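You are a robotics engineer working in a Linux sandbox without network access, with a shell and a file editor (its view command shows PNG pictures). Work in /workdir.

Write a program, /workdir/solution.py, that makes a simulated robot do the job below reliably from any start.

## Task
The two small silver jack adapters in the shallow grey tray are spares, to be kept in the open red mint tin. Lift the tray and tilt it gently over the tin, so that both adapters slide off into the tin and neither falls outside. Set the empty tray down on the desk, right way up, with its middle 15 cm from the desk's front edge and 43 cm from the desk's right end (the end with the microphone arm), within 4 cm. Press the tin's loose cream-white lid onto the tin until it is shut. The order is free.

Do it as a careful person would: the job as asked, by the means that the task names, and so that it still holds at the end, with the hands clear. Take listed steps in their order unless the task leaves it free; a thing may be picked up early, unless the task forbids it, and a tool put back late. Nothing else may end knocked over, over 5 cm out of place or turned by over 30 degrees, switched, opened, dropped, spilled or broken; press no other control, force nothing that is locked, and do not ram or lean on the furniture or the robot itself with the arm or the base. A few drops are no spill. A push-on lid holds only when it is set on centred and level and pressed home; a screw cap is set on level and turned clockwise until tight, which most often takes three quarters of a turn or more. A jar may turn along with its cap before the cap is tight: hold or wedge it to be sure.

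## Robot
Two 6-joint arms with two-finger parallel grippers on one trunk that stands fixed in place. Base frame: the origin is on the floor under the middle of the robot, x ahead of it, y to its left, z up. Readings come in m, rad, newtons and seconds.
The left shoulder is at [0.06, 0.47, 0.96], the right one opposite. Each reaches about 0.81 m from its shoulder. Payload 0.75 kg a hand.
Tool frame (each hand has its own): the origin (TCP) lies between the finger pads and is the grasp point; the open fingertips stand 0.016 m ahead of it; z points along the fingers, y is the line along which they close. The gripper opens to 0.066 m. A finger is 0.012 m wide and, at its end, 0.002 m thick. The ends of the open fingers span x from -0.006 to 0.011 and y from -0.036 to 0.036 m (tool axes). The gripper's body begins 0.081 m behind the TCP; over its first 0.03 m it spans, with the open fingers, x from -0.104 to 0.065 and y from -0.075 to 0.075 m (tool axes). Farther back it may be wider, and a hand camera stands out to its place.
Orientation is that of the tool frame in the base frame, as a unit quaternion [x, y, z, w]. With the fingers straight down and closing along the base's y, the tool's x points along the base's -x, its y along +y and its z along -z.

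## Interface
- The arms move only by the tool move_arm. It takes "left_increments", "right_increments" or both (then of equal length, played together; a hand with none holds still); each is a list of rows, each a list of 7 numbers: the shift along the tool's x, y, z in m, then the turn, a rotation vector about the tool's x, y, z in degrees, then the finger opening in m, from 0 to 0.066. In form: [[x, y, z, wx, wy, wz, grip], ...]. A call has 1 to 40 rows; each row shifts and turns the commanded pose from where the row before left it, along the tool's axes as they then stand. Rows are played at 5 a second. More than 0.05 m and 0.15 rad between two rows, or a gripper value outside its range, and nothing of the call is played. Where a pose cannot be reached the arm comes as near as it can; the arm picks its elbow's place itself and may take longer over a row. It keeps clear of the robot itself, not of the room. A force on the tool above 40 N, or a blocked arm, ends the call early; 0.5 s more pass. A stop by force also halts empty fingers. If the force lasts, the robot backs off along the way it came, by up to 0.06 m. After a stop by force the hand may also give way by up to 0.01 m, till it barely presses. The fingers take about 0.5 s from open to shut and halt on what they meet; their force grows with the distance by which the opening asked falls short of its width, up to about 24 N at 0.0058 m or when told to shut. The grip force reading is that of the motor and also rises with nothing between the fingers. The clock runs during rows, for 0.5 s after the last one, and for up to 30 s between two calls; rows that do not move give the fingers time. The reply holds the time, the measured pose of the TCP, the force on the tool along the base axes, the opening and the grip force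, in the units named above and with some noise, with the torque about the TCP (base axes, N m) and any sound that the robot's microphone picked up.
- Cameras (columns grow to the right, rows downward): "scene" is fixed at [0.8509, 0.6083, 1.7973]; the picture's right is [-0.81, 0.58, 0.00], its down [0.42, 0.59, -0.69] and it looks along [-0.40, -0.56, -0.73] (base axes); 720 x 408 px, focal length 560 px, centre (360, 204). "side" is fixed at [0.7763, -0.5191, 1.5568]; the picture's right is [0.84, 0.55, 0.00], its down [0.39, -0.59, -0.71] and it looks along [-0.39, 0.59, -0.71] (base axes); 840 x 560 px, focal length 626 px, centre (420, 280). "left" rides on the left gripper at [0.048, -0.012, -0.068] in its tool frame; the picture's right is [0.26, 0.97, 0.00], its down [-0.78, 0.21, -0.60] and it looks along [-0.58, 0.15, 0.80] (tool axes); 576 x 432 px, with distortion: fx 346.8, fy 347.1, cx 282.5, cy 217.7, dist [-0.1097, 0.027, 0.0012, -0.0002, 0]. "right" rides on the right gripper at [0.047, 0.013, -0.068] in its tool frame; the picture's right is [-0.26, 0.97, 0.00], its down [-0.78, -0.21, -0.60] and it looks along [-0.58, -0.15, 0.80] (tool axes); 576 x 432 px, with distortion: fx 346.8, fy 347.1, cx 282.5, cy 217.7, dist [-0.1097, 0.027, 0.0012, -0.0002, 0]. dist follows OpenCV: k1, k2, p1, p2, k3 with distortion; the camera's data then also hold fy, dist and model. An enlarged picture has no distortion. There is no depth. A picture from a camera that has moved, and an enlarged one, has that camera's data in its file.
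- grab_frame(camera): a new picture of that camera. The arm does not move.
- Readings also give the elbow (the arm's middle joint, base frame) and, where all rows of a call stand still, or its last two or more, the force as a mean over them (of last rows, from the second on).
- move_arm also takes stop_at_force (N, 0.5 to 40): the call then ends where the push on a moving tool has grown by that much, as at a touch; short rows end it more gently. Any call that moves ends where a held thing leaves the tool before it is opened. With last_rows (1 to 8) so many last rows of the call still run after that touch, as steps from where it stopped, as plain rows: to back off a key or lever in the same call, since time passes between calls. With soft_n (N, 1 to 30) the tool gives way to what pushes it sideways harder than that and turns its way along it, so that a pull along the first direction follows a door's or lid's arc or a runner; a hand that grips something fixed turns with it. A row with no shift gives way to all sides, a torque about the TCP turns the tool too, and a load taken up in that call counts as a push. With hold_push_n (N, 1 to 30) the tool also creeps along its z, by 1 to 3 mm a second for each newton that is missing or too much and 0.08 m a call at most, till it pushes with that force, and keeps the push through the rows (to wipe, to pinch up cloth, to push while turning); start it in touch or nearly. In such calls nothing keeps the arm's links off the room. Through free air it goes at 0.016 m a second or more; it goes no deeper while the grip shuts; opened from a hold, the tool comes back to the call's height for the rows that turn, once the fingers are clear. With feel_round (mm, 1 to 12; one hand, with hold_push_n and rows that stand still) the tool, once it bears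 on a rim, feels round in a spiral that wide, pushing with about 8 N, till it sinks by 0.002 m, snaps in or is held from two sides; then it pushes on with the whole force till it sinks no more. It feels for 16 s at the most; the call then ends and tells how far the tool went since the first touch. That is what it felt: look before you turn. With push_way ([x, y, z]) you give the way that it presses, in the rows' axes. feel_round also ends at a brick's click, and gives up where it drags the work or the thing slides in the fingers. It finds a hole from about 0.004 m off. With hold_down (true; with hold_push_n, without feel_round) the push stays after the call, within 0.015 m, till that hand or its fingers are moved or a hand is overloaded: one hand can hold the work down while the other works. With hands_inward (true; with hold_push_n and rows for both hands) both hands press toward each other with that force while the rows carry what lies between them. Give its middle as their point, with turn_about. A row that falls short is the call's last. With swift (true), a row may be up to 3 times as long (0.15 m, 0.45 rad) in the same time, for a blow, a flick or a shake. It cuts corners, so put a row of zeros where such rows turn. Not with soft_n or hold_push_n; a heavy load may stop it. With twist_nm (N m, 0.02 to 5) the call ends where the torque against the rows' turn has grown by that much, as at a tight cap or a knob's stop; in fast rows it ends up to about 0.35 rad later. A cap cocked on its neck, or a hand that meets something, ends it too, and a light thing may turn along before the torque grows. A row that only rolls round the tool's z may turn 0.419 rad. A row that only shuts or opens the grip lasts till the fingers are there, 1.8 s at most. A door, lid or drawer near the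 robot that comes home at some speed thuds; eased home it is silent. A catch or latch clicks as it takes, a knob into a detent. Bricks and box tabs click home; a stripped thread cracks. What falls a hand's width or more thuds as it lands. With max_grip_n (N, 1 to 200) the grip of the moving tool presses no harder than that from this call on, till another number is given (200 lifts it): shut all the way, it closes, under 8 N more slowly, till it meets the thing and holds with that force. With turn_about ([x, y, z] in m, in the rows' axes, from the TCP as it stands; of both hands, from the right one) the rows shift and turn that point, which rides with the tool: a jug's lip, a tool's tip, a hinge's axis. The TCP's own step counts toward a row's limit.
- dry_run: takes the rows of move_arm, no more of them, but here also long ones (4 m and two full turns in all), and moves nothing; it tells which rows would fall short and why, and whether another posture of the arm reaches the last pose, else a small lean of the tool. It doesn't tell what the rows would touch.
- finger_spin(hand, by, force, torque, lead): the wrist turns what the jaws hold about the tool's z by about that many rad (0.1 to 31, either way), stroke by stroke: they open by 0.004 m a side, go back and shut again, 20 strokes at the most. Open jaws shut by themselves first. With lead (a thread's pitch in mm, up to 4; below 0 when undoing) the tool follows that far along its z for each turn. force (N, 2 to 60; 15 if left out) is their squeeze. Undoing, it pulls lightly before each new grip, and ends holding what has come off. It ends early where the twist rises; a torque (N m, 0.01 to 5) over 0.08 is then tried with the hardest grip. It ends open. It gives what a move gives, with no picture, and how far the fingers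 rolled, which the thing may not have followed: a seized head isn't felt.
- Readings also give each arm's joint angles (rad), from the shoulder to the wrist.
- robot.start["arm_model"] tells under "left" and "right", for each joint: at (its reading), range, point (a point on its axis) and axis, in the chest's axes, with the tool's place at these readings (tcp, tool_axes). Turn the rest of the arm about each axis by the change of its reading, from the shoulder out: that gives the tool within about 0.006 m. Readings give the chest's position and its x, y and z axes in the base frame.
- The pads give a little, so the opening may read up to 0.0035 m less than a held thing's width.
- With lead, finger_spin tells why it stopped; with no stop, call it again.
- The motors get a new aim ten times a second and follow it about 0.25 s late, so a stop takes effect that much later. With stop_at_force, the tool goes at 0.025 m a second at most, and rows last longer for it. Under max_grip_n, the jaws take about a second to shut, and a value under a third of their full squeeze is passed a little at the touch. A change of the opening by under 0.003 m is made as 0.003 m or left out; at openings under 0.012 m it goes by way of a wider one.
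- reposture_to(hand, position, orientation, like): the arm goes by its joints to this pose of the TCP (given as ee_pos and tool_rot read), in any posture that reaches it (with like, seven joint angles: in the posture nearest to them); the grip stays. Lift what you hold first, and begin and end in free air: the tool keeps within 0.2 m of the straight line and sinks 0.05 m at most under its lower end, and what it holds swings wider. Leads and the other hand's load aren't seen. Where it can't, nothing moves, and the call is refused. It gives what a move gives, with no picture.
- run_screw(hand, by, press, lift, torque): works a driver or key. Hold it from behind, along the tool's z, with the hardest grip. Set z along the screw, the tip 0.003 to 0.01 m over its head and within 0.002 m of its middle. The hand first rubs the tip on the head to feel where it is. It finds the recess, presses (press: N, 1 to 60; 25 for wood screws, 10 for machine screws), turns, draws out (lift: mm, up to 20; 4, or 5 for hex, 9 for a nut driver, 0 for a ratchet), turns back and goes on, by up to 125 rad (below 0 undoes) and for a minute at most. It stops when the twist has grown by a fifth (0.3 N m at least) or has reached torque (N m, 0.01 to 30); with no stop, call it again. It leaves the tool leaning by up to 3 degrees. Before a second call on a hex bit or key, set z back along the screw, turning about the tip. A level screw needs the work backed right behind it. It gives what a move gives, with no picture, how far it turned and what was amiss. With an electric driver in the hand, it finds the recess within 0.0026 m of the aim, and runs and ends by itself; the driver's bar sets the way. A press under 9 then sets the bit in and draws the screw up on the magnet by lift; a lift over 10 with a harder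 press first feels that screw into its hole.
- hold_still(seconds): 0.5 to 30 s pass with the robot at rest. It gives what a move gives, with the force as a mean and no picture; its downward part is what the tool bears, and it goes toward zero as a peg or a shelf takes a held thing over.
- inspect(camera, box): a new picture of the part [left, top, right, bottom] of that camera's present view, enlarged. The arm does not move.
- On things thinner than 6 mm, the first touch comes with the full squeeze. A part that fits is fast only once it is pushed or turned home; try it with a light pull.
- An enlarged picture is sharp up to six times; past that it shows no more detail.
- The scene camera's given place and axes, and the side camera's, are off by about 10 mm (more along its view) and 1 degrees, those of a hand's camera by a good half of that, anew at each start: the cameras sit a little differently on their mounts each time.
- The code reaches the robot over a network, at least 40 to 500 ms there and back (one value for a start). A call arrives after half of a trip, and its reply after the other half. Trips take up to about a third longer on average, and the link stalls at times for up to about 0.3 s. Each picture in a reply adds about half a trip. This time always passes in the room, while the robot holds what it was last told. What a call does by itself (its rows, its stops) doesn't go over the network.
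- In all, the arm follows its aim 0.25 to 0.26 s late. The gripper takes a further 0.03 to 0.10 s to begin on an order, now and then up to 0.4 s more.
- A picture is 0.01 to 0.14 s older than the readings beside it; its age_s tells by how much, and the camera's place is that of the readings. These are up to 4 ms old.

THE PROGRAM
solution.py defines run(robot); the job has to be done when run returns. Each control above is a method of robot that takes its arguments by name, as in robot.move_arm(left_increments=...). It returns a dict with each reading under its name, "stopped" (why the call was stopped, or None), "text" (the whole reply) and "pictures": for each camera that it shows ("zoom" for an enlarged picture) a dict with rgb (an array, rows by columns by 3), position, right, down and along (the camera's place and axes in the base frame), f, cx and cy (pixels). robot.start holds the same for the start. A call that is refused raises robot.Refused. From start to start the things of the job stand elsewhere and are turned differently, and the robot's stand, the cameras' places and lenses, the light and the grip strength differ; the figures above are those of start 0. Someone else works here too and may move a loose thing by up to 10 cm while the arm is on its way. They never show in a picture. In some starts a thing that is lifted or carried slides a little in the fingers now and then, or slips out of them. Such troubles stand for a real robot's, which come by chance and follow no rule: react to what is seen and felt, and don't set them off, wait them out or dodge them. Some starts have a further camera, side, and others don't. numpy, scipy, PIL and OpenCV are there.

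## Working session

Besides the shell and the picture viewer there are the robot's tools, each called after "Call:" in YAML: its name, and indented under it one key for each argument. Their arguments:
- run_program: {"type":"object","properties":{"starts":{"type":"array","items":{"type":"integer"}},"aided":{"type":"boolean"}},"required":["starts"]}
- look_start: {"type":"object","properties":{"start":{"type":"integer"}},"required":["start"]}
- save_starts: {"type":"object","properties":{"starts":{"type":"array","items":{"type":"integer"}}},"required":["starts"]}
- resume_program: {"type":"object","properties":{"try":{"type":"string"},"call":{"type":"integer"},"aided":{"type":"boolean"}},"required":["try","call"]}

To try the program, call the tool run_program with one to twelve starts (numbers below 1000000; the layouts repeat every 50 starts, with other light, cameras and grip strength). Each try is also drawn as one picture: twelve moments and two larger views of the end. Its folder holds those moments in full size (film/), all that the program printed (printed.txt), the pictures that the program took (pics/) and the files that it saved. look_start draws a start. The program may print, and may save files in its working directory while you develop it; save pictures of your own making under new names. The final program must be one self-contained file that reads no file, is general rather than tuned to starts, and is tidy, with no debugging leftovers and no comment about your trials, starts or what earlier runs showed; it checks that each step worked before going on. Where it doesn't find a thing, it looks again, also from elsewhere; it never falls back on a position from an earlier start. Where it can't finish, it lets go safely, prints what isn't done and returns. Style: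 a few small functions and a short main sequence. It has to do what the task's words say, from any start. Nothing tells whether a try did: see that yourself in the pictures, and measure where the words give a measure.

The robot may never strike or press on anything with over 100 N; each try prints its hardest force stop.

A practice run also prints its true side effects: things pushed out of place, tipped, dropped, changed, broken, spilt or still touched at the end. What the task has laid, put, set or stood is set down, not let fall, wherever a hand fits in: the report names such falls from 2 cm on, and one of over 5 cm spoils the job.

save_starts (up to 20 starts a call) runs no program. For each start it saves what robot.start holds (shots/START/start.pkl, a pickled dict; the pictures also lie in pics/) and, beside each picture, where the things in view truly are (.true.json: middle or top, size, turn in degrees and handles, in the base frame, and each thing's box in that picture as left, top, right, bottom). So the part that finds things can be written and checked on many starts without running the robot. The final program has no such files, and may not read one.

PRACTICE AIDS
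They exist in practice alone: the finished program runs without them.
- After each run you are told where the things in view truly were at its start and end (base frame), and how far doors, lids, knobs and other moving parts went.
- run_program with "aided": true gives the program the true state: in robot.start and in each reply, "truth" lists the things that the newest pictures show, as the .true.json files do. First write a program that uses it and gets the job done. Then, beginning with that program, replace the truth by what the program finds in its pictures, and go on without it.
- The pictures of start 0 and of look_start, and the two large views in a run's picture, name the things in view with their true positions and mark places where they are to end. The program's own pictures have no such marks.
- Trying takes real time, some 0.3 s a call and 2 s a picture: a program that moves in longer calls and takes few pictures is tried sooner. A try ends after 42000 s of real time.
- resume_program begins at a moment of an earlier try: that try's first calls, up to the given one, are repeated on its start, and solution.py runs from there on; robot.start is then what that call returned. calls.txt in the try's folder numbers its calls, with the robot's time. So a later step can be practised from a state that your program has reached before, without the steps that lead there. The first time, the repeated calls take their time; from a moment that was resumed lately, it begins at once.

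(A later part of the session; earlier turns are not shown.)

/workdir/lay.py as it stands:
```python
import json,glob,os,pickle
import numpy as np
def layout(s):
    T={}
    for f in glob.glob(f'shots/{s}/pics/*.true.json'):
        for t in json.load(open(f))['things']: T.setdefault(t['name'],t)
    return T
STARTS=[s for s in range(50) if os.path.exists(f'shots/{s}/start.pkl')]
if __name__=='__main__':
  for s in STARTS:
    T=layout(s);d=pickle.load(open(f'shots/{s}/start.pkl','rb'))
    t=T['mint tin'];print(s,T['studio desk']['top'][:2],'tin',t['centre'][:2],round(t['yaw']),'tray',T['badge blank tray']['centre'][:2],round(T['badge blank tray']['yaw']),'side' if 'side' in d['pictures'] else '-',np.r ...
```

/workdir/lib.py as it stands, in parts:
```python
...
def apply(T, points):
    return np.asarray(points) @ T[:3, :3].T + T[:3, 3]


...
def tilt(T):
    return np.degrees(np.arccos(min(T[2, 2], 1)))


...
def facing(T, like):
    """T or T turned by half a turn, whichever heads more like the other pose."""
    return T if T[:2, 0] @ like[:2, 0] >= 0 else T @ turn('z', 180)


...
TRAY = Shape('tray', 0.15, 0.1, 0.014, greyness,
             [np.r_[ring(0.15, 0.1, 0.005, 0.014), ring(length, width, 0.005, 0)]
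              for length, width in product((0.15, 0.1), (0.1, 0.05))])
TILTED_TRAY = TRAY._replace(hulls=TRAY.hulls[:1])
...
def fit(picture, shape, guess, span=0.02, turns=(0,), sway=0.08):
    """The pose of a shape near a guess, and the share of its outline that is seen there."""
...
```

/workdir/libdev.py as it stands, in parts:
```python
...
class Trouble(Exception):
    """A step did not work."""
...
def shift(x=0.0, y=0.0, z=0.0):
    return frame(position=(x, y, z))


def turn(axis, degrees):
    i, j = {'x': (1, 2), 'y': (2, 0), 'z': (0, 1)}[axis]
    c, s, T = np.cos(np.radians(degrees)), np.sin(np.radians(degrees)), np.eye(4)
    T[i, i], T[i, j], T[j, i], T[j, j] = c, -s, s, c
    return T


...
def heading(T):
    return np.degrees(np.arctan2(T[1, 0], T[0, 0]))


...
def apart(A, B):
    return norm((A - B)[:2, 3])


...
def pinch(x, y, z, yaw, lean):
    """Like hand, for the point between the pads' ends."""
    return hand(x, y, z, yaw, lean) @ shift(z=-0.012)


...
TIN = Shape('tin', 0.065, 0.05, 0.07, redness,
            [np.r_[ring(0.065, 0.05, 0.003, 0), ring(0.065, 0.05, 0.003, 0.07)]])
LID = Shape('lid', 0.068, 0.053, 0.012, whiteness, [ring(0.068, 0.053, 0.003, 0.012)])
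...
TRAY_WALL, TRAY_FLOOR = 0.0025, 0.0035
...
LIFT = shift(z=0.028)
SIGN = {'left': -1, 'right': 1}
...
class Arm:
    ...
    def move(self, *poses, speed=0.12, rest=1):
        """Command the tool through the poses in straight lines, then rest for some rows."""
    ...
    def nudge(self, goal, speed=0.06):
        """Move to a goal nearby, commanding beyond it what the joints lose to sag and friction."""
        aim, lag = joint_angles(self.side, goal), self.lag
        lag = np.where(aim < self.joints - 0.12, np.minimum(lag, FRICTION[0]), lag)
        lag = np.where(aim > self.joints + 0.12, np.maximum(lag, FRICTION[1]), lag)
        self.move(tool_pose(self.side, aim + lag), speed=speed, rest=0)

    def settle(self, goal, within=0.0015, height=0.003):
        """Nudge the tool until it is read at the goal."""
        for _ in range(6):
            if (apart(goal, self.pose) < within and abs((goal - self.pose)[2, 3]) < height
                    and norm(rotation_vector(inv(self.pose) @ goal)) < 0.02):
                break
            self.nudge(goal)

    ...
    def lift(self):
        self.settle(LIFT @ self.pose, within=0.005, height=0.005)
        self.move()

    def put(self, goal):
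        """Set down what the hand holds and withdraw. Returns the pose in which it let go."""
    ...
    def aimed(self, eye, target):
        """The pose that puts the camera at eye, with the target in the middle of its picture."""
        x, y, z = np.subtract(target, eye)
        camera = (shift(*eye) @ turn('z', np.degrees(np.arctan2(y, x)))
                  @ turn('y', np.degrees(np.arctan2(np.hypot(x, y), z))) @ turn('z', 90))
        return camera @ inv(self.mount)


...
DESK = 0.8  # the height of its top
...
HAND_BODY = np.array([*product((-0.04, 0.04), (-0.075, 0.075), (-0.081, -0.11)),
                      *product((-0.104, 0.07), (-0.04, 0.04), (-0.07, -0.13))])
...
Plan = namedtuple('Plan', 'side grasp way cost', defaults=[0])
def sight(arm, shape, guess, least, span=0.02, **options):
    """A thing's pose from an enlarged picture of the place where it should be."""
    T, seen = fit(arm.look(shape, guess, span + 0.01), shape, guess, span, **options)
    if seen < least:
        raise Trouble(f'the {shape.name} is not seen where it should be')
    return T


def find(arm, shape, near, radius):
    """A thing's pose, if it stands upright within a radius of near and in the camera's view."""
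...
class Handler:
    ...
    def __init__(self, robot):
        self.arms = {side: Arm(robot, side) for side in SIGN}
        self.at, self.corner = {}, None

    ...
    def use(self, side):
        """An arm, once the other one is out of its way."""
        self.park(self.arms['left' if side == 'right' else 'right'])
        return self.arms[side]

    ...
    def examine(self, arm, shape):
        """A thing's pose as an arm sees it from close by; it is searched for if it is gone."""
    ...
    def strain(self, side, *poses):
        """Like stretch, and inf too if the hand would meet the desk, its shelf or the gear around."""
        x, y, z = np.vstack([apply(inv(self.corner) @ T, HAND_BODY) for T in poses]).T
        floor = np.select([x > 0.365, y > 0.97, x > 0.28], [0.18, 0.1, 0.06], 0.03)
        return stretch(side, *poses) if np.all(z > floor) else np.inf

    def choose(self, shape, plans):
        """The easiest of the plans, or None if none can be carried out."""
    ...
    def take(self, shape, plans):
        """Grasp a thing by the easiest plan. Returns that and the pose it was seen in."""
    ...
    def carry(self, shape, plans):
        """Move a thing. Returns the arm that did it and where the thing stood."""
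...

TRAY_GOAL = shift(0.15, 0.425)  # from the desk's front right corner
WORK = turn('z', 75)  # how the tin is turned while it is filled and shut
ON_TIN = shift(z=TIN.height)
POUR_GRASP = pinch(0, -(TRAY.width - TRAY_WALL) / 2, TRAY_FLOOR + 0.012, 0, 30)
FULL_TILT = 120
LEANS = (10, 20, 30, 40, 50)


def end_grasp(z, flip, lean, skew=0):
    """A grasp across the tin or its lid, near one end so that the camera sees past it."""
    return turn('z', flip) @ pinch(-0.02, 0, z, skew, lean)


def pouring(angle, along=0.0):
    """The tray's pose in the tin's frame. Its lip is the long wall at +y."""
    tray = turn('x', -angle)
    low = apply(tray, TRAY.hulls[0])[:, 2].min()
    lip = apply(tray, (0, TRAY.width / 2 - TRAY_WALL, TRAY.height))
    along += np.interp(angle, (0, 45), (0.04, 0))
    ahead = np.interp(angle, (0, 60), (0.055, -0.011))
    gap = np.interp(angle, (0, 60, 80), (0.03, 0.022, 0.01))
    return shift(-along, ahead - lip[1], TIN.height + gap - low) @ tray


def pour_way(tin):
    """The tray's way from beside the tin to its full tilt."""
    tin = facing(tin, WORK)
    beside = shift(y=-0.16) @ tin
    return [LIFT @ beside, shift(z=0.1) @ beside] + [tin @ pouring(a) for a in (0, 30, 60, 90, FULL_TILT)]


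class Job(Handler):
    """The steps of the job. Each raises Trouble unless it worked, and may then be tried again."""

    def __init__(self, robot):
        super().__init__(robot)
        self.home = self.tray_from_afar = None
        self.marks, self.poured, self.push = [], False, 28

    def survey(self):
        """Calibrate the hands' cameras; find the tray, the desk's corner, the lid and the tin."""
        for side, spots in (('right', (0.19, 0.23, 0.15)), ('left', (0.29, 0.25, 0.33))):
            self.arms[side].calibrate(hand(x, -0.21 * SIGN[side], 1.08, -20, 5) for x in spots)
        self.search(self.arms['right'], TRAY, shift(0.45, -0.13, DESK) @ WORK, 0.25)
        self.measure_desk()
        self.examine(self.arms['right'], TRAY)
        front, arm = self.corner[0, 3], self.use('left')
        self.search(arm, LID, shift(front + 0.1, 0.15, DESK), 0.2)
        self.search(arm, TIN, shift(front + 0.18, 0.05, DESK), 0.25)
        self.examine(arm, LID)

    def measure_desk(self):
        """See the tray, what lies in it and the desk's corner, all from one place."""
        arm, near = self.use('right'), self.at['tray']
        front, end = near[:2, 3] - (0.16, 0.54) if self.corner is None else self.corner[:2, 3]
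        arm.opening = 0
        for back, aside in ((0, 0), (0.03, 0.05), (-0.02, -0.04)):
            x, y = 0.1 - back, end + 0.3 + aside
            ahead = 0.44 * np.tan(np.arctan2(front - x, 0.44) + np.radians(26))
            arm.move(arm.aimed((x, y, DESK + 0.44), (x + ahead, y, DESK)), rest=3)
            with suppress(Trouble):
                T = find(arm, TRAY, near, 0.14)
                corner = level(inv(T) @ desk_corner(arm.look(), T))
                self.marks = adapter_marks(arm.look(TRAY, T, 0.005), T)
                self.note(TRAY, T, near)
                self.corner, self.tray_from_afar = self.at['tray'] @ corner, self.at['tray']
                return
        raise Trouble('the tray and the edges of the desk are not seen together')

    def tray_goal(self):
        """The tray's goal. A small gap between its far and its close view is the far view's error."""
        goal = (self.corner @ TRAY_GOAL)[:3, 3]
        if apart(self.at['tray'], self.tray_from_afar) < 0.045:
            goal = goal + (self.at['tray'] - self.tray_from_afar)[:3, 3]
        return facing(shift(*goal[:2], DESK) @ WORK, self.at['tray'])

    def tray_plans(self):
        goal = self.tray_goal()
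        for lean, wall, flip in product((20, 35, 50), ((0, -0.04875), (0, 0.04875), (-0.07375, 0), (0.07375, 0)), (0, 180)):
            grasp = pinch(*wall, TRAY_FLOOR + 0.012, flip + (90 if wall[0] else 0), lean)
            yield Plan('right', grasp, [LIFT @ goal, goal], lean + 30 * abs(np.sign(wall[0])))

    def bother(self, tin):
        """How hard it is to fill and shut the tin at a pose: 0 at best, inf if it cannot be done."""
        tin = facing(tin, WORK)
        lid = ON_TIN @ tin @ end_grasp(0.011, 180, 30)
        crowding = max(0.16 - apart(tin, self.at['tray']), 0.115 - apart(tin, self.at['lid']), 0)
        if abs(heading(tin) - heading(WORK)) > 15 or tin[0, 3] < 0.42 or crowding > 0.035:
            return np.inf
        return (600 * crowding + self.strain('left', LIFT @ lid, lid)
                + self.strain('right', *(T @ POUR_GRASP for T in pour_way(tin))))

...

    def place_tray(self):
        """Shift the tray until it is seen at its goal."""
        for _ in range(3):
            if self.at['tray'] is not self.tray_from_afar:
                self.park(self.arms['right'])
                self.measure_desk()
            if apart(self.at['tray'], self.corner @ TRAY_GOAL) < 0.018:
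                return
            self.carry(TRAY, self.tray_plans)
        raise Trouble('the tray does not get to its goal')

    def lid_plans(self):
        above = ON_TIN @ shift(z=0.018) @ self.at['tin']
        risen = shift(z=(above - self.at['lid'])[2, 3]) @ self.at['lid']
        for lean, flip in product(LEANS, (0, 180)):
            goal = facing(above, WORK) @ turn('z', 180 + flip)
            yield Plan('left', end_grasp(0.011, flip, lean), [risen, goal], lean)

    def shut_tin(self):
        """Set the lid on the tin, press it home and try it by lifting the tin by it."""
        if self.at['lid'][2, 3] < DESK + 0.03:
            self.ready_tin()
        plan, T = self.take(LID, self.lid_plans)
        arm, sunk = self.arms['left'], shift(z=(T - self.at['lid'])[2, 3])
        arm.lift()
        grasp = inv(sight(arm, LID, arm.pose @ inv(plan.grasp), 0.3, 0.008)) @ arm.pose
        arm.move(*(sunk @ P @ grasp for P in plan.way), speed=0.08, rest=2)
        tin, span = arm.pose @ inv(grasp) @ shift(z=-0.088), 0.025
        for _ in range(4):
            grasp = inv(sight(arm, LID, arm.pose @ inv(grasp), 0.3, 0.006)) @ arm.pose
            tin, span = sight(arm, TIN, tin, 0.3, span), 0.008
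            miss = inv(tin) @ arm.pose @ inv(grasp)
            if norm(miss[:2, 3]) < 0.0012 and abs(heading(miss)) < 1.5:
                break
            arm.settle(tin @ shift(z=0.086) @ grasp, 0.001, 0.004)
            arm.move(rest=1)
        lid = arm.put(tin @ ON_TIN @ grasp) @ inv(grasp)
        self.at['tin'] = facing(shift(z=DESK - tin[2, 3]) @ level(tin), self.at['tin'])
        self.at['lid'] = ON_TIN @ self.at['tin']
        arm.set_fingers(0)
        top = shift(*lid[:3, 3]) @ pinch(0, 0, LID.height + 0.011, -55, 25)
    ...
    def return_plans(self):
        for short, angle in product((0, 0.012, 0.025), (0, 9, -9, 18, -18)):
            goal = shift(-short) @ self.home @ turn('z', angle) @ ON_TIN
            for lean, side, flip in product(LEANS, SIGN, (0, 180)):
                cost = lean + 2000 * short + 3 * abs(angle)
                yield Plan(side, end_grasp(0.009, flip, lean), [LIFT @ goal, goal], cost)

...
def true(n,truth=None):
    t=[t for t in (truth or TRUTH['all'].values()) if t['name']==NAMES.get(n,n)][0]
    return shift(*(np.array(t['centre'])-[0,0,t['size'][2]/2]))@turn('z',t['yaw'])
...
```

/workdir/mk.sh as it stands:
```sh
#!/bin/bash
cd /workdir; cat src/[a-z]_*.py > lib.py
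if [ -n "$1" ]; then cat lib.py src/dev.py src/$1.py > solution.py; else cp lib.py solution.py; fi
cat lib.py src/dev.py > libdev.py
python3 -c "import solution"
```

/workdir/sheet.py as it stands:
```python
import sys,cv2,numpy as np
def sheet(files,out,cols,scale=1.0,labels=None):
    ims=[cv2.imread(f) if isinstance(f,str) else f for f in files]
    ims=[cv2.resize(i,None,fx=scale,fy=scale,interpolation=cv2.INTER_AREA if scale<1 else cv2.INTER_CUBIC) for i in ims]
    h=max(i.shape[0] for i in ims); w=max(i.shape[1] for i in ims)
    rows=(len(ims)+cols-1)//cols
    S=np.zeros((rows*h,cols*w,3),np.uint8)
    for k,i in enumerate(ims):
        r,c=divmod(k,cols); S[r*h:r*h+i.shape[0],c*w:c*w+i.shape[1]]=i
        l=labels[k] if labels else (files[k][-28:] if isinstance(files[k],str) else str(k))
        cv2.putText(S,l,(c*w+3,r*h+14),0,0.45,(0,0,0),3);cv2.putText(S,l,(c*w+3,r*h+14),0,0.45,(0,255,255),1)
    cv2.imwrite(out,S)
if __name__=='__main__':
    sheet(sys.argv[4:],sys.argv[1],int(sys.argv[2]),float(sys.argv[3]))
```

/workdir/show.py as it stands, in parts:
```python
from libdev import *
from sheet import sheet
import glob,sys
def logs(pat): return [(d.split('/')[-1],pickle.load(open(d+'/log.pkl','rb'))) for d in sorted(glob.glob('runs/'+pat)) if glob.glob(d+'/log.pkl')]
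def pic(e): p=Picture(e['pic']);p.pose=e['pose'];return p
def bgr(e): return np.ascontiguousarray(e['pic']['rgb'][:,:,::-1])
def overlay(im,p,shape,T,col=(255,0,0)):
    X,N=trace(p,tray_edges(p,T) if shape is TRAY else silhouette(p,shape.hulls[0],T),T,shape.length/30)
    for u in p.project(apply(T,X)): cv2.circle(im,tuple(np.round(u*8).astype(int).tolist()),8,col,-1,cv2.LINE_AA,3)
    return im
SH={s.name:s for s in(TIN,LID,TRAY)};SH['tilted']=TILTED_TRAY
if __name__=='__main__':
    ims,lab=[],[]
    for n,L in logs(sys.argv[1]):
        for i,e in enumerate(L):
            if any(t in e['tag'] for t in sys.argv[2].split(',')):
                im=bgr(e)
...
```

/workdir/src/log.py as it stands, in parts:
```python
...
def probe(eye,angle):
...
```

```bash
cd /workdir; cat > t19.py <<'E'
from show import *
import time
def mm(v): return ','.join('%3.0f'%(x*1000) for x in v)
ims=[];lab=[]
for n,L in logs(sys.argv[1]):
    for i,e in enumerate(L):
        if e.get('shape')!='tilted': continue
        tin=L[i-1]['T'];p=pic(e);t=e['truth']
        if 'badge blank tray' not in t: continue
        tt=facing(true('tin',t.values()),tin);c=apply(inv(tt),t['badge blank tray']['centre']);out=[]
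        for shape in(TILTED_TRAY,TRAY):
            t0=time.time();T,q=fit(p,shape,e['guess'],e['span']);R=inv(tin)@T
            out.append('%.2f %s %3.0f (%.1fs)'%(q,mm(apply(R,(0,0,.007))-c),tilt(R)-t['badge blank tray']['tilt'],time.time()-t0))
        print(n,i,t['badge blank tray']['tilt'],'guess',mm(apply(inv(tin)@e['guess'],(0,0,.007))-c),'|',' | '.join(out))
        ims.append(overlay(bgr(e),p,TRAY,T));lab.append(f'{n[4:]} {i}')
sheet(ims[2::3][:12],'v/a.png',4,.6,lab[2::3])
E
python3 t19.py '01[79]*'
```

```text
019_start12 17 26 guess   1,  3, 10 | 0.57  -3, -5,  1   1 (0.1s) | 0.59  -3, -2, -0   0 (0.6s)
019_start12 19 44 guess   0, -1,  4 | 0.72   1,  1,  3  -1 (0.1s) | 0.60  -0, -1,  1   3 (0.6s)
019_start12 21 61 guess   4,  5,  4 | 0.77   1, -0,  3  -4 (0.1s) | 0.55   2, -1,  3  -1 (0.6s)
019_start12 23 76 guess   4,  3,  1 | 0.65   0,  0,  3  -3 (0.1s) | 0.41  -6, -1,  2  -2 (0.6s)
019_start12 25 85 guess   2,  2,  2 | 0.61   0, -0,  2  -1 (0.1s) | 0.36   2,  1,  3   1 (0.6s)
019_start18 17 39 guess   5, 11,  8 | 0.70 -18,-16,-13  -1 (0.1s) | 0.58 -16,-14,-12  -0 (0.6s)
019_start18 19 47 guess -16,-18,-14 | 0.70 -17,-18,-12  -2 (0.1s) | 0.53 -19,-20,-14  -1 (0.6s)
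019_start18 21 61 guess -18,-17,-15 | 0.66 -17,-20,-13   1 (0.1s) | 0.43 -17,-20,-13   1 (0.6s)
019_start18 23 68 guess -17,-22,-16 | 0.63 -16,-17,-13   2 (0.1s) | 0.40 -16,-17,-13   2 (0.6s)
019_start20 20 36 guess  -1,  3,  7 | 0.67 -25,-20,-19  -3 (0.1s) | 0.46 -23,-18,-19  -2 (0.6s)
019_start20 22 48 guess -25,-22,-18 | 0.57 -21,-20,-16  -2 (0.1s) | 0.45 -12,-11, -7  -1 (0.6s)
019_start36 18 28 guess   7, 16,  9 | 0.67  -0,  0,  2  -0 (0.1s) | 0.61  -4, -1, -0   0 (0.6s)
019_start36 20 45 guess   3,  2,  6 | 0.71   2,  1,  3  -0 (0.1s) | 0.61   3,  0,  2   0 (0.6s)
019_start36 22 60 guess   4,  4,  4 | 0.78   1, -0,  3  -0 (0.1s) | 0.60   2, -1,  3  -0 (0.6s)
019_start36 24 73 guess   3,  3,  4 | 0.64  -1, -2,  2  -2 (0.1s) | 0.46   1, -2,  2  -0 (0.6s)
019_start36 26 84 guess   0, -0,  1 | 0.65  -1, -1,  1  -1 (0.1s) | 0.37   3,  2,  4   0 (0.6s)
019_start6 20 34 guess   2,  4, -8 | 0.75  -2, -1,  2  -1 (0.1s) | 0.62   3,  2,  3  -1 (0.6s)
019_start6 22 45 guess  -3, -4,  2 | 0.69   3,  3,  5  -0 (0.1s) | 0.59   3,  1,  4   0 (0.6s)
019_start6 24 60 guess   1, -1,  5 | 0.72   2,  2,  5   0 (0.1s) | 0.59   2,  1,  4  -0 (0.6s)
019_start6 26 71 guess   0, -0,  6 | 0.63   0,  0,  3  -1 (0.1s) | 0.44   2,  1,  4  -0 (0.6s)
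019_start6 28 82 guess  -0, -0,  5 | 0.63   1,  1,  4  -0 (0.1s) | 0.35   5,  3,  6   1 (0.6s)
```

View /workdir/v/a.png

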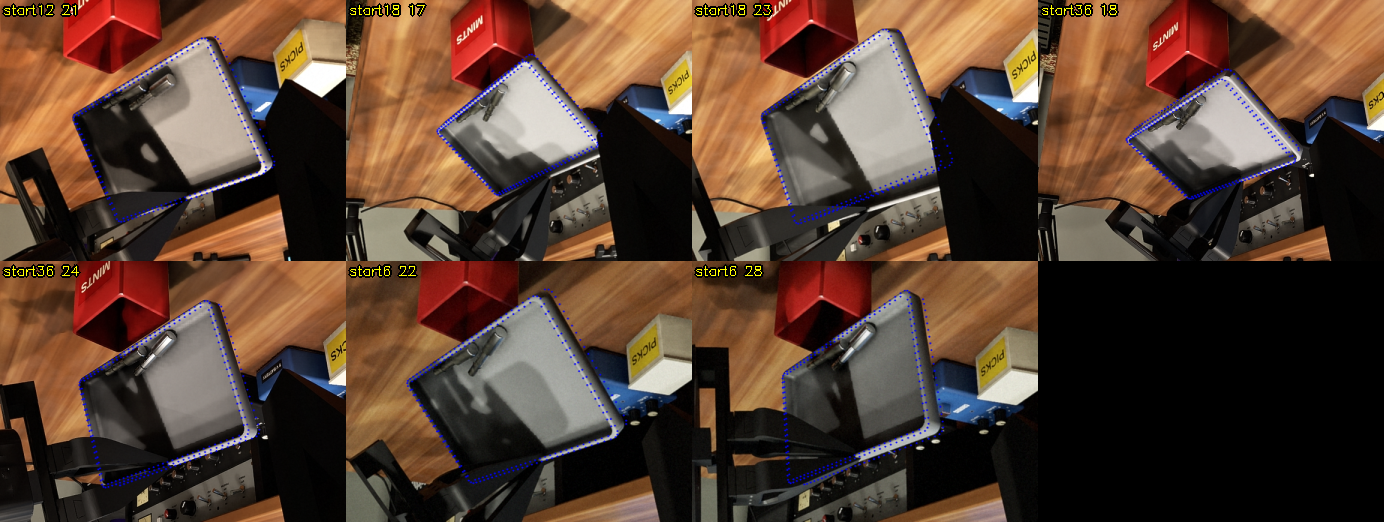

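```bash
cd /workdir; cp -r src src_v1; python3 - <<'E'
import re
p='src/e_job.py';s=open(p).read()
a=s.index("TRAY_GOAL =");b=s.index("class Job")
s=s[:a]+'''TRAY_GOAL = shift(0.15, 0.425)  # from the desk's front right corner
TRAY_TURN = turn('z', 65)  # how the tray is turned at its goal
WORK = turn('z', 85)  # how the tin is turned while it is filled and shut
ON_TIN = shift(z=TIN.height)
POUR_GRASP = pinch(-(TRAY.length - TRAY_WALL) / 2, 0, TRAY_FLOOR + 0.012, -90, -25)
TILTS = (55, 55, 68, 78, 86, 93, 100, 107, 114, 120)
LEANS = (10, 20, 30, 40, 50)


def end_grasp(z, flip, lean, skew=0):
    """A grasp across the tin or its lid, near one end so that the camera sees past it."""
    return turn('z', flip) @ pinch(-0.02, 0, z, skew, lean)


def tipped(angle):
    """The tray tilted toward its lip, the wall at +y: the lip at y = 0, the lowest edge at z = 0."""
    tray = turn('x', -angle)
    low = apply(tray, TRAY.hulls[0])[:, 2].min()
    lip = apply(tray, (0, TRAY.width / 2 - TRAY_WALL, TRAY.height))
    return shift(0, -lip[1], -low) @ tray


def pouring(angle, along=0.0):
    """The tray's pose in the tin's frame, with the point along its lip over the opening."""
    gap = np.interp(angle, (55, 80), (0.03, 0.014))
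    return shift(-along, -0.011, TIN.height + gap) @ tipped(angle)


def pour_way(tray, tin, angle):
    """The tray's way from the desk to above the tin; it is tilted by the angle while still low."""
    lip = tray @ inv(tipped(0))
    return [*(LIFT @ lip @ tipped(a) for a in (0, angle / 2, angle)),
            shift(z=0.1) @ lip @ tipped(angle), tin @ pouring(angle)]


'''+s[b:]
s=s.replace("shift(0.45, -0.13, DESK) @ WORK, 0.25)","shift(0.45, -0.13, DESK) @ TRAY_TURN, 0.25)")
s=s.replace("front, arm = self.corner[0, 3], self.use('left')","front, arm = self.front[0, 3], self.use('left')")
s=s.replace("""        self.home = self.tray_from_afar = None
""","""        self.corner = self.home = self.tray_from_afar = None
""")
s=s.replace("""                T = find(arm, TRAY, near, 0.14)
                corner""","""                T = facing(find(arm, TRAY, near, 0.14), TRAY_TURN)
                corner""")
s=s.replace("""self.at['tray'] @ corner, self.at['tray']
""","""self.at['tray'] @ corner, self.at['tray']
                self.front = shift(*apply(self.corner, (0, 0.54, 0)))
""")
s=s.replace("return facing(shift(*goal[:2], DESK) @ WORK, self.at['tray'])","return facing(shift(*goal[:2], DESK) @ TRAY_TURN, self.at['tray'])")
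a=s.index("    def bother");b=s.index("    def lid_plans")
s=s[:a]+'''    def place_tray(self):
        """Shift the tray until it is seen at its goal."""
        for _ in range(4):
            if self.at['tray'] is not self.tray_from_afar:
                self.measure_desk()
            if (apart(self.at['tray'], self.corner @ TRAY_GOAL) < 0.02
                    and (self.poured or abs(heading(self.at['tray']) - heading(TRAY_TURN)) < 12)):
                return
            self.carry(TRAY, self.tray_plans)
        raise Trouble('the tray does not get to its goal')

    def bother(self, tin):
        """How hard it is to fill and shut the tin at a pose: 0 at best, inf if it cannot be done."""
        tin = facing(tin, WORK)
        lid = ON_TIN @ tin @ end_grasp(0.011, 180, 30)
        crowding = max(0.17 - apart(tin, self.at['tray']), 0.115 - apart(tin, self.at['lid']), 0)
        if abs(heading(tin) - heading(WORK)) > 12 or tin[0, 3] < 0.4 or crowding > 0.035:
            return np.inf
        return (600 * crowding + self.strain('left', LIFT @ lid, lid)
                + self.strain('right', *(tin @ pouring(a) @ POUR_GRASP for a in TILTS[1::4])))

    def tin_plans(self):
        ys = sorted(np.arange(-0.1, 0.07, 0.01), key=abs)
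        spots = [shift(x, y, DESK) @ WORK for x in (0.43, 0.455) for y in ys]
        bother, work = min(((self.bother(T), T) for T in spots), key=lambda pair: pair[0])
        for skew, lean, side, flip in product((0, 10, -10, 20, -20), LEANS, SIGN, (0, 180)):
            goal = work @ turn('z', flip + 180 * (side == 'left'))
            cost = lean + 3 * abs(skew) + bother
            yield Plan(side, end_grasp(0.052, flip, lean, skew), [LIFT @ goal, goal], cost)

    def ready_tin(self):
        """Bring the tin to where both arms reach it well."""
        for _ in range(4):
            if self.bother(self.at['tin']) < 25:
                self.examine(self.use('left'), TIN)
                if self.bother(self.at['tin']) < 25:
                    return
            _, start = self.carry(TIN, self.tin_plans)
            if self.home is None:
                self.home = start
        raise Trouble('the tin does not get to a good place')

    def pour_plans(self):
        tray, tin = self.at['tray'], facing(self.at['tin'], WORK)
        return [Plan('right', POUR_GRASP, pour_way(tray, tin, TILTS[0]))]

    def pour(self):
        """Tilt the tray over the tin, set it down again and see that it is empty."""
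        if not self.poured:
            self.place_tray()
            self.ready_tin()
            _, tray = self.take(TRAY, self.pour_plans)
            self.tilt_tray(tray, np.mean(self.marks or [0]))
        self.measure_desk()
        if self.marks:
            self.poured = False
            raise Trouble('an adapter has stayed in the tray')

    def tilt_tray(self, home, along):
        """Tilt the held tray step by step, steered by what the left camera sees of tray and tin."""
        eye, arm = self.arms['left'], self.arms['right']
        place, grasp = facing(self.at['tin'], WORK), POUR_GRASP
        eye.move(eye.aimed(apply(place, (0.27, 0.07, 0.27)), apply(place, (0, 0, 0.17))), rest=2)
        tin, span = find(eye, TIN, place, 0.05), 0.03
        place = shift(z=home[2, 3] - DESK) @ place
        arm.lift()
        arm.move(*(T @ grasp for T in pour_way(home, place, TILTS[0])[1:]), speed=0.08)
        for angle in TILTS:
            goal = place @ pouring(angle, along) @ grasp
            arm.nudge(goal, speed=0.05 if angle < 80 else 0.025)
            arm.settle(goal, within=0.003)
            arm.move(rest=2 if angle < TILTS[-1] else 8)
            probe(eye, angle)
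            tin = sight(eye, TIN, tin, 0.45, 0.01)
            tray = inv(tin) @ sight(eye, TILTED_TRAY, tin @ inv(place) @ arm.pose @ inv(grasp), 0.3, span)
            if angle < 90:
                place, span = shift(*(arm.pose - place @ tray @ grasp)[:3, 3]) @ place, 0.015
                grasp = inv(place @ tray) @ arm.pose
        self.poured = True
        way = [shift(z=0.02) @ place @ pouring(TILTS[-1], along), *pour_way(home, shift(z=0.02) @ place, 90)[::-1]]
        arm.move(*(T @ grasp for T in way), speed=0.08)
        arm.put(home @ grasp)

'''+s[b:]
open(p,'w').write(s)
p='src/d_steps.py';s=open(p).read()
s=s.replace("self.at, self.corner = {}, None","self.at, self.front = {}, None")
s=s.replace("apply(inv(self.corner) @ T, HAND_BODY)","apply(inv(self.front) @ T, HAND_BODY)").replace("y > 0.97","y > 0.43")
open(p,'w').write(s)
E
cat > t13.py <<'E'
from libdev import *
from lay import *
import time
class R: pass
for s in [s for s in range(40) if s!=34]:
    r=R();r.start=pickle.load(open(f'shots/{s}/start.pkl','rb'));j=Job(r)
    L=layout(s);xd,yd=L['studio desk']['top'][:2];j.corner=shift(xd-.18,yd-.71,.8);j.front=j.corner@shift(y=.54)
    for n in('tin','lid','tray'): j.at[n]=true(n,L.values())
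    j.at['tray']=facing(j.at['tray'],TRAY_TURN);j.tray_from_afar=j.at['tray'];t=time.time()
    p=j.choose(TRAY,j.tray_plans());print(s,'tray',p and p.cost,end=' ');j.at['tray']=p.way[-1]
    p=j.choose(TIN,j.tin_plans());print(round(min(999,j.bother(j.at["tin"]))),p and (p.side,round(180-tilt(p.grasp)),round(p.cost),p.way[-1][:2,3].round(3).tolist()),end='')
    if not p: print();continue
    j.home=j.at['tin'];j.at['tin']=p.way[-1];tin=facing(j.at['tin'],WORK)
    print('  pour',[round(min(99,j.strain('right',*(T@POUR_GRASP for T in [j.at['tray']]+pour_way(j.at['tray'],tin,a))))) for a in (55,90)],bool(j.choose(TRAY,j.pour_plans())),bool(j.choose(LID,j.lid_plans())),end='')
    j.at['lid']=ON_TIN@j.at['tin'];p=j.choose(LID,j.return_plans());print('  back',p and (p.side,round(180-tilt(p.grasp)),round(apart(j.home,p.way[-1]),3),round(heading(inv(j.home)@p.way[-1]))),round(time.time()-t,1))
E
./mk.sh log; python3 t13.py
```

```text
0 tray 20 999 ('left', 50, 110, [0.43, -0.0])  pour [0, 0] True True  back ('left', 50, np.float64(0.0), 9) 0.4
1 tray 20 999 ('right', 40, 40, [0.43, -0.0])  pour [0, 0] True True  back ('right', 40, np.float64(0.0), 0) 0.2
2 tray 20 999 ('right', 40, 40, [0.43, -0.02])  pour [0, 0] True True  back ('right', 40, np.float64(0.0), 0) 0.1
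3 tray 20 999 ('left', 20, 20, [0.43, -0.0])  pour [0, 0] True True  back ('left', 20, np.float64(0.0), 0) 0.1
4 tray 20 999 ('left', 30, 30, [0.43, -0.02])  pour [0, 0] True True  back ('left', 30, np.float64(0.0), 0) 0.1
5 tray 20 999 ('right', 40, 40, [0.43, -0.0])  pour [0, 0] True True  back ('right', 50, np.float64(0.0), 0) 0.2
6 tray 20 999 ('right', 40, 40, [0.43, -0.02])  pour [0, 0] True True  back ('right', 40, np.float64(0.0), 0) 0.1
7 tray 20 999 ('right', 50, 50, [0.43, -0.0])  pour [0, 0] True True  back ('right', 50, np.float64(0.0), 0) 0.1
8 tray 20 999 ('left', 20, 20, [0.43, -0.0])  pour [0, 0] True True  back ('left', 20, np.float64(0.0), 0) 0.1
9 tray 20 999 ('left', 50, 50, [0.43, -0.0])  pour [0, 0] True True  back ('left', 50, np.float64(0.0), 0) 0.2
10 tray 20 999 ('left', 20, 20, [0.43, -0.0])  pour [0, 0] True True  back ('left', 20, np.float64(0.0), 0) 0.1
11 tray 20 999 ('right', 20, 20, [0.43, -0.0])  pour [0, 0] True True  back ('right', 20, np.float64(0.0), 0) 0.1
12 tray 20 999 ('left', 20, 20, [0.43, -0.0])  pour [0, 0] True True  back ('left', 20, np.float64(0.0), 0) 0.1
13 tray 20 999 ('right', 40, 40, [0.43, -0.0])  pour [0, 0] True True  back ('right', 40, np.float64(0.0), 0) 0.1
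14 tray 20 999 ('left', 40, 40, [0.43, -0.0])  pour [0, 0] True True  back ('left', 50, np.float64(0.0), 0) 0.3
15 tray 20 999 ('left', 40, 40, [0.43, -0.0])  pour [0, 0] True True  back ('left', 40, np.float64(0.0), 0) 0.2
16 tray 20 999 ('left', 20, 20, [0.43, -0.0])  pour [0, 0] True True  back ('right', 20, np.float64(0.0), 0) 0.1
17 tray 20 999 ('left', 30, 30, [0.43, -0.02])  pour [0, 0] True True  back ('left', 30, np.float64(0.0), 0) 0.1
18 tray 20 999 ('left', 20, 20, [0.43, -0.0])  pour [0, 0] True True  back ('left', 20, np.float64(0.0), 0) 0.1
19 tray 20 999 ('left', 20, 20, [0.43, -0.0])  pour [0, 0] True True  back ('left', 20, np.float64(0.0), 0) 0.1
20 tray 20 999 ('left', 20, 20, [0.43, -0.0])  pour [0, 0] True True  back ('left', 20, np.float64(0.0), 0) 0.1
21 tray 20 999 ('left', 40, 40, [0.43, -0.0])  pour [0, 0] True True  back ('left', 50, np.float64(0.0), 0) 0.1
22 tray 20 999 ('right', 40, 40, [0.43, -0.0])  pour [0, 0] True True  back ('right', 40, np.float64(0.0), 0) 0.1
23 tray 20 999 ('left', 30, 30, [0.43, -0.0])  pour [0, 0] True True  back ('left', 30, np.float64(0.0), 0) 0.2
24 tray 20 999 ('left', 30, 30, [0.43, -0.0])  pour [0, 0] True True  back ('left', 30, np.float64(0.0), 0) 0.1
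25 tray 20 999 ('right', 50, 50, [0.43, -0.0])  pour [0, 0] True True  back ('right', 50, np.float64(0.0), 0) 0.3
26 tray 20 999 ('right', 20, 20, [0.43, -0.0])  pour [0, 0] True True  back ('right', 20, np.float64(0.0), 0) 0.1
27 tray 20 999 ('left', 30, 30, [0.43, -0.0])  pour [0, 0] True True  back ('left', 30, np.float64(0.0), 0) 0.1
28 tray 20 999 ('left', 30, 30, [0.43, -0.0])  pour [0, 0] True True  back ('left', 30, np.float64(0.0), 0) 0.1Traceback (most recent call last):
  File "/workdir/t13.py", line 8, in <module>
    for n in('tin','lid','tray'): j.at[n]=true(n,L.values())
                                          ~~~~^^^^^^^^^^^^^^
  File "/workdir/libdev.py", line 938, in true
    t=[t for t in (truth or TRUTH['all'].values()) if t['name']==NAMES.get(n,n)][0]
      ~~~~~~~~~~~~~~~~~~~~~~~~~~~~~~~~~~~~~~~~~~~~~~~~~~~~~~~~~~~~~~~~~~~~~~~~~~^^^
IndexError: list index out of range
```

Call:
run_program:
  starts: [18,20,0]
  aided: true

```text
start 18: the program ran to its end; ended at 187 s after 126 calls; force stops 0; side effects: none; picture: runs/028_start18/film.png
truly, at the start (base frame, m): badge blank tray middle [0.5, -0.13, 0.807], turned -90.0 degrees; mint tin middle [0.422, 0.06, 0.835], turned 8.0 degrees; jack adapter middle [0.5, -0.146, 0.809], turned -90.0 degrees; jack adapter middle [0.509, -0.121, 0.809], turned -90.0 degrees; studio desk top [0.52, 0.04, 0.8], turned -90.0 degrees; microphone boom middle [0.522, -0.286, 1.223], turned to 45.0 degrees (shut -5.0, open 45.0); mint tin lid middle [0.5, 0.15, 0.806], turned -90.0 degrees
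truly, at the end (base frame, m): badge blank tray middle [0.503, -0.174, 0.807], turned -97.0 degrees; mint tin middle [0.422, 0.06, 0.835], turned 8.0 degrees; jack adapter middle [0.496, -0.185, 0.808], turned -130.0 degrees; jack adapter middle [0.544, -0.173, 0.808], turned -97.0 degrees; studio desk top [0.52, 0.04, 0.8], turned -90.0 degrees; headphones middle [0.521, 0.395, 0.842], turned -70.0 degrees; microphone arm middle [0.395, -0.579, 0.965], turned to -20.0 degrees (shut -20.0, open 80.0); mint tin lid middle [0.5, 0.15, 0.806], turned -90.0 degrees; space bar middle [0.367, 0.16, 0.678], slid to -0.0 (shut 0.0, open 0.002); microphone boom middle [0.522, -0.286, 1.223], turned to 45.0 degrees (shut -5.0, open 45.0); computer mouse middle [0.44, -0.43, 0.679], turned -98.0 degrees; right arrow key middle [0.367, -0.041, 0.678], slid to -0.0 (shut 0.0, open 0.002); down arrow key middle [0.367, -0.022, 0.678], slid to -0.0 (shut 0.0, open 0.002); up arrow key middle [0.387, -0.022, 0.678], slid to -0.0 (shut 0.0, open 0.002); right alt key middle [0.367, 0.084, 0.678], slid to -0.0 (shut 0.0, open 0.002); headphone lead middle [0.495, 0.573, 0.808]
truly, parts that move: microphone boom turns from -5 (shut) to 45 (open) degrees: 45 at the start, 45 to 45 on the way, 45 at the end; microphone arm turns from -20 (shut) to 80 (open) degrees: -20 at the start, -20 to -20 on the way, -20 at the end; function key slides from 0 (shut) to 2 (open) mm: -0 at the start, -0 to -0 on the way, -0 at the end; space bar slides from 0 (shut) to 2 (open) mm: -0 at the start, -0 to -0 on the way, -0 at the end; left alt key slides from 0 (shut) to 2 (open) mm: -0 at the start, -0 to -0 on the way, -0 at the end; left control key slides from 0 (shut) to 2 (open) mm: -0 at the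 start, -0 to -0 on the way, -0 at the end; right alt key slides from 0 (shut) to 2 (open) mm: -0 at the start, -0 to -0 on the way, -0 at the end; right control key slides from 0 (shut) to 2 (open) mm: -0 at the start, -0 to -0 on the way, -0 at the end
Trouble: the right arm stopped: stopped in row 5 (right hand): the held thing left the tool; the commanded pose is now the measured one.
Trouble: the right arm stopped: stopped in row 1 (right hand): the held thing left the tool; the commanded pose is now the measured one.
Trouble: the right hand has missed its grasp.
Trouble: the right hand has missed its grasp.
Not done: pouring the adapters into the tin, setting the tray down at its goal, shutting the tin, putting the tin back.

start 20: the program ran to its end; ended at 353 s after 284 calls; force stops 0; side effects: none; picture: runs/028_start20/film.png
truly, at the start (base frame, m): badge blank tray middle [0.4, -0.08, 0.807], turned -90.0 degrees; mint tin middle [0.358, 0.068, 0.835], turned -51.0 degrees; jack adapter middle [0.4, -0.096, 0.809], turned -90.0 degrees; jack adapter middle [0.409, -0.071, 0.809], turned -90.0 degrees; studio desk top [0.42, 0.09, 0.8], turned -90.0 degrees; microphone boom middle [0.422, -0.236, 1.223], turned to 45.0 degrees (shut -5.0, open 45.0); mint tin lid middle [0.4, 0.2, 0.806], turned -90.0 degrees; gate pedal footswitch middle [0.566, -0.092, 0.847], slid to -0.0 (shut 0.0, open 0.004); preamp power switch middle [0.632, -0.19, 0.911], turned to 38.0 degrees (shut 0.0, open 38.0); headphones middle [0.421, 0.444, 0.842], turned -70.0 degrees; chorus pedal footswitch middle [0.596, -0.017, 0.847], slid to -0.0 (shut 0.0, open 0.004)
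truly, at the end (base frame, m): badge blank tray middle [0.396, -0.193, 0.807], turned -116.0 degrees; mint tin middle [0.359, 0.065, 0.835], turned -52.0 degrees; jack adapter middle [0.344, 0.059, 0.808], turned 129.0 degrees; jack adapter middle [0.358, 0.06, 0.808], turned 133.0 degrees; studio desk top [0.42, 0.09, 0.8], turned -90.0 degrees; headphones middle [0.421, 0.444, 0.842], turned -70.0 degrees; microphone arm middle [0.294, -0.529, 0.965], turned to -20.0 degrees (shut -20.0, open 80.0); mint tin lid middle [0.359, 0.065, 0.876], turned -52.0 degrees; microphone boom middle [0.422, -0.236, 1.223], turned to 45.0 degrees (shut -5.0, open 45.0); left alt key middle [0.267, 0.307, 0.678], slid to -0.0 (shut 0.0, open 0.002); function key middle [0.267, 0.282, 0.678], slid to -0.0 (shut 0.0, open 0.002); left control key middle [0.267, 0.336, 0.678], slid to -0.0 (shut 0.0, open 0.002); space bar middle [0.267, 0.21, 0.678], slid to -0.0 (shut 0.0, open 0.002); right alt key middle [0.267, 0.134, 0.678], slid to -0.0 (shut 0.0, open 0.002); computer keyboard middle [0.309, 0.17, 0.667], turned -90.0 degrees; right control key middle [0.267, 0.104, 0.678], slid to -0.0 (shut 0.0, open 0.002)
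truly, parts that move: microphone boom turns from -5 (shut) to 45 (open) degrees: 45 at the start, 45 to 45 on the way, 45 at the end; gate pedal footswitch slides from 0 (shut) to 4 (open) mm: -0 at the start, -0 to -0 on the way, -0 at the end; preamp power switch turns from 0 (shut) to 38 (open) degrees: 38 at the start, 38 to 38 on the way, 38 at the end; chorus pedal footswitch slides from 0 (shut) to 4 (open) mm: -0 at the start, -0 to -0 on the way, -0 at the end; microphone arm turns from -20 (shut) to 80 (open) degrees: -20 at the start, -20 to -20 on the way, -20 at the end; space bar slides from 0 (shut) to 2 (open) mm: -0 at the start, -0 to -0 on the way, -0 at the end; right alt key slides from 0 (shut) to 2 (open) mm: -0 at the start, -0 to -0 on the way, -0 at the end; function key slides from 0 (shut) to 2 (open) mm: -0 at the start, -0 to -0 on the way, -0 at the end
iou 24476 27534
The job is done.

start 0: the program ran to its end; ended at 120 s after 78 calls; force stops 0; side effects: none; picture: runs/028_start0/film.png
truly, at the start (base frame, m): badge blank tray middle [0.5, -0.18, 0.807], turned -90.0 degrees; mint tin middle [0.623, 0.044, 0.835], turned 93.0 degrees; jack adapter middle [0.5, -0.196, 0.809], turned -90.0 degrees; jack adapter middle [0.509, -0.171, 0.809], turned -90.0 degrees; studio desk top [0.52, -0.01, 0.8], turned -90.0 degrees; microphone boom middle [0.522, -0.336, 1.223], turned to 45.0 degrees (shut -5.0, open 45.0); mint tin lid middle [0.5, 0.1, 0.806], turned -90.0 degrees; headphones middle [0.521, 0.344, 0.842], turned -70.0 degrees
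truly, at the end (base frame, m): badge blank tray middle [0.49, -0.302, 0.807], turned -112.0 degrees; mint tin middle [0.623, 0.044, 0.835], turned 93.0 degrees; jack adapter middle [0.481, -0.315, 0.808], turned -113.0 degrees; jack adapter middle [0.5, -0.295, 0.808], turned -114.0 degrees; studio desk top [0.52, -0.01, 0.8], turned -90.0 degrees; headphones middle [0.521, 0.344, 0.842], turned -70.0 degrees; right arrow key middle [0.367, -0.091, 0.678], slid to -0.0 (shut 0.0, open 0.002); microphone arm middle [0.394, -0.629, 0.965], turned to -20.0 degrees (shut -20.0, open 80.0); mint tin lid middle [0.5, 0.1, 0.806], turned -90.0 degrees; down arrow key middle [0.367, -0.072, 0.678], slid to -0.0 (shut 0.0, open 0.002); microphone boom middle [0.522, -0.336, 1.223], turned to 45.0 degrees (shut -5.0, open 45.0); up arrow key middle [0.387, -0.072, 0.678], slid to -0.0 (shut 0.0, open 0.002); headphone lead middle [0.496, 0.523, 0.808]; left arrow key middle [0.367, -0.052, 0.678], slid to -0.0 (shut 0.0, open 0.002); computer mouse middle [0.44, -0.48, 0.679], turned -98.0 degrees; right shift key middle [0.391, -0.006, 0.678], slid to -0.0 (shut 0.0, open 0.002)
truly, parts that move: microphone boom turns from -5 (shut) to 45 (open) degrees: 45 at the start, 45 to 45 on the way, 45 at the end; right arrow key slides from 0 (shut) to 2 (open) mm: -0 at the start, -0 to -0 on the way, -0 at the end; left alt key slides from 0 (shut) to 2 (open) mm: -0 at the start, -0 to -0 on the way, -0 at the end; function key slides from 0 (shut) to 2 (open) mm: -0 at the start, -0 to -0 on the way, -0 at the end; left control key slides from 0 (shut) to 2 (open) mm: -0 at the start, -0 to -0 on the way, -0 at the end; space bar slides from 0 (shut) to 2 (open) mm: -0 at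 the start, -0 to -0 on the way, -0 at the end; right alt key slides from 0 (shut) to 2 (open) mm: -0 at the start, -0 to -0 on the way, -0 at the end; slash key slides from 0 (shut) to 2 (open) mm: -0 at the start, -0 to -0 on the way, -0 at the end
Trouble: the tin is out of reach.
Trouble: the tin is out of reach.
Trouble: the tin is out of reach.
Trouble: the tin is out of reach.
Not done: pouring the adapters into the tin, setting the tray down at its goal, shutting the tin, putting the tin back.
```

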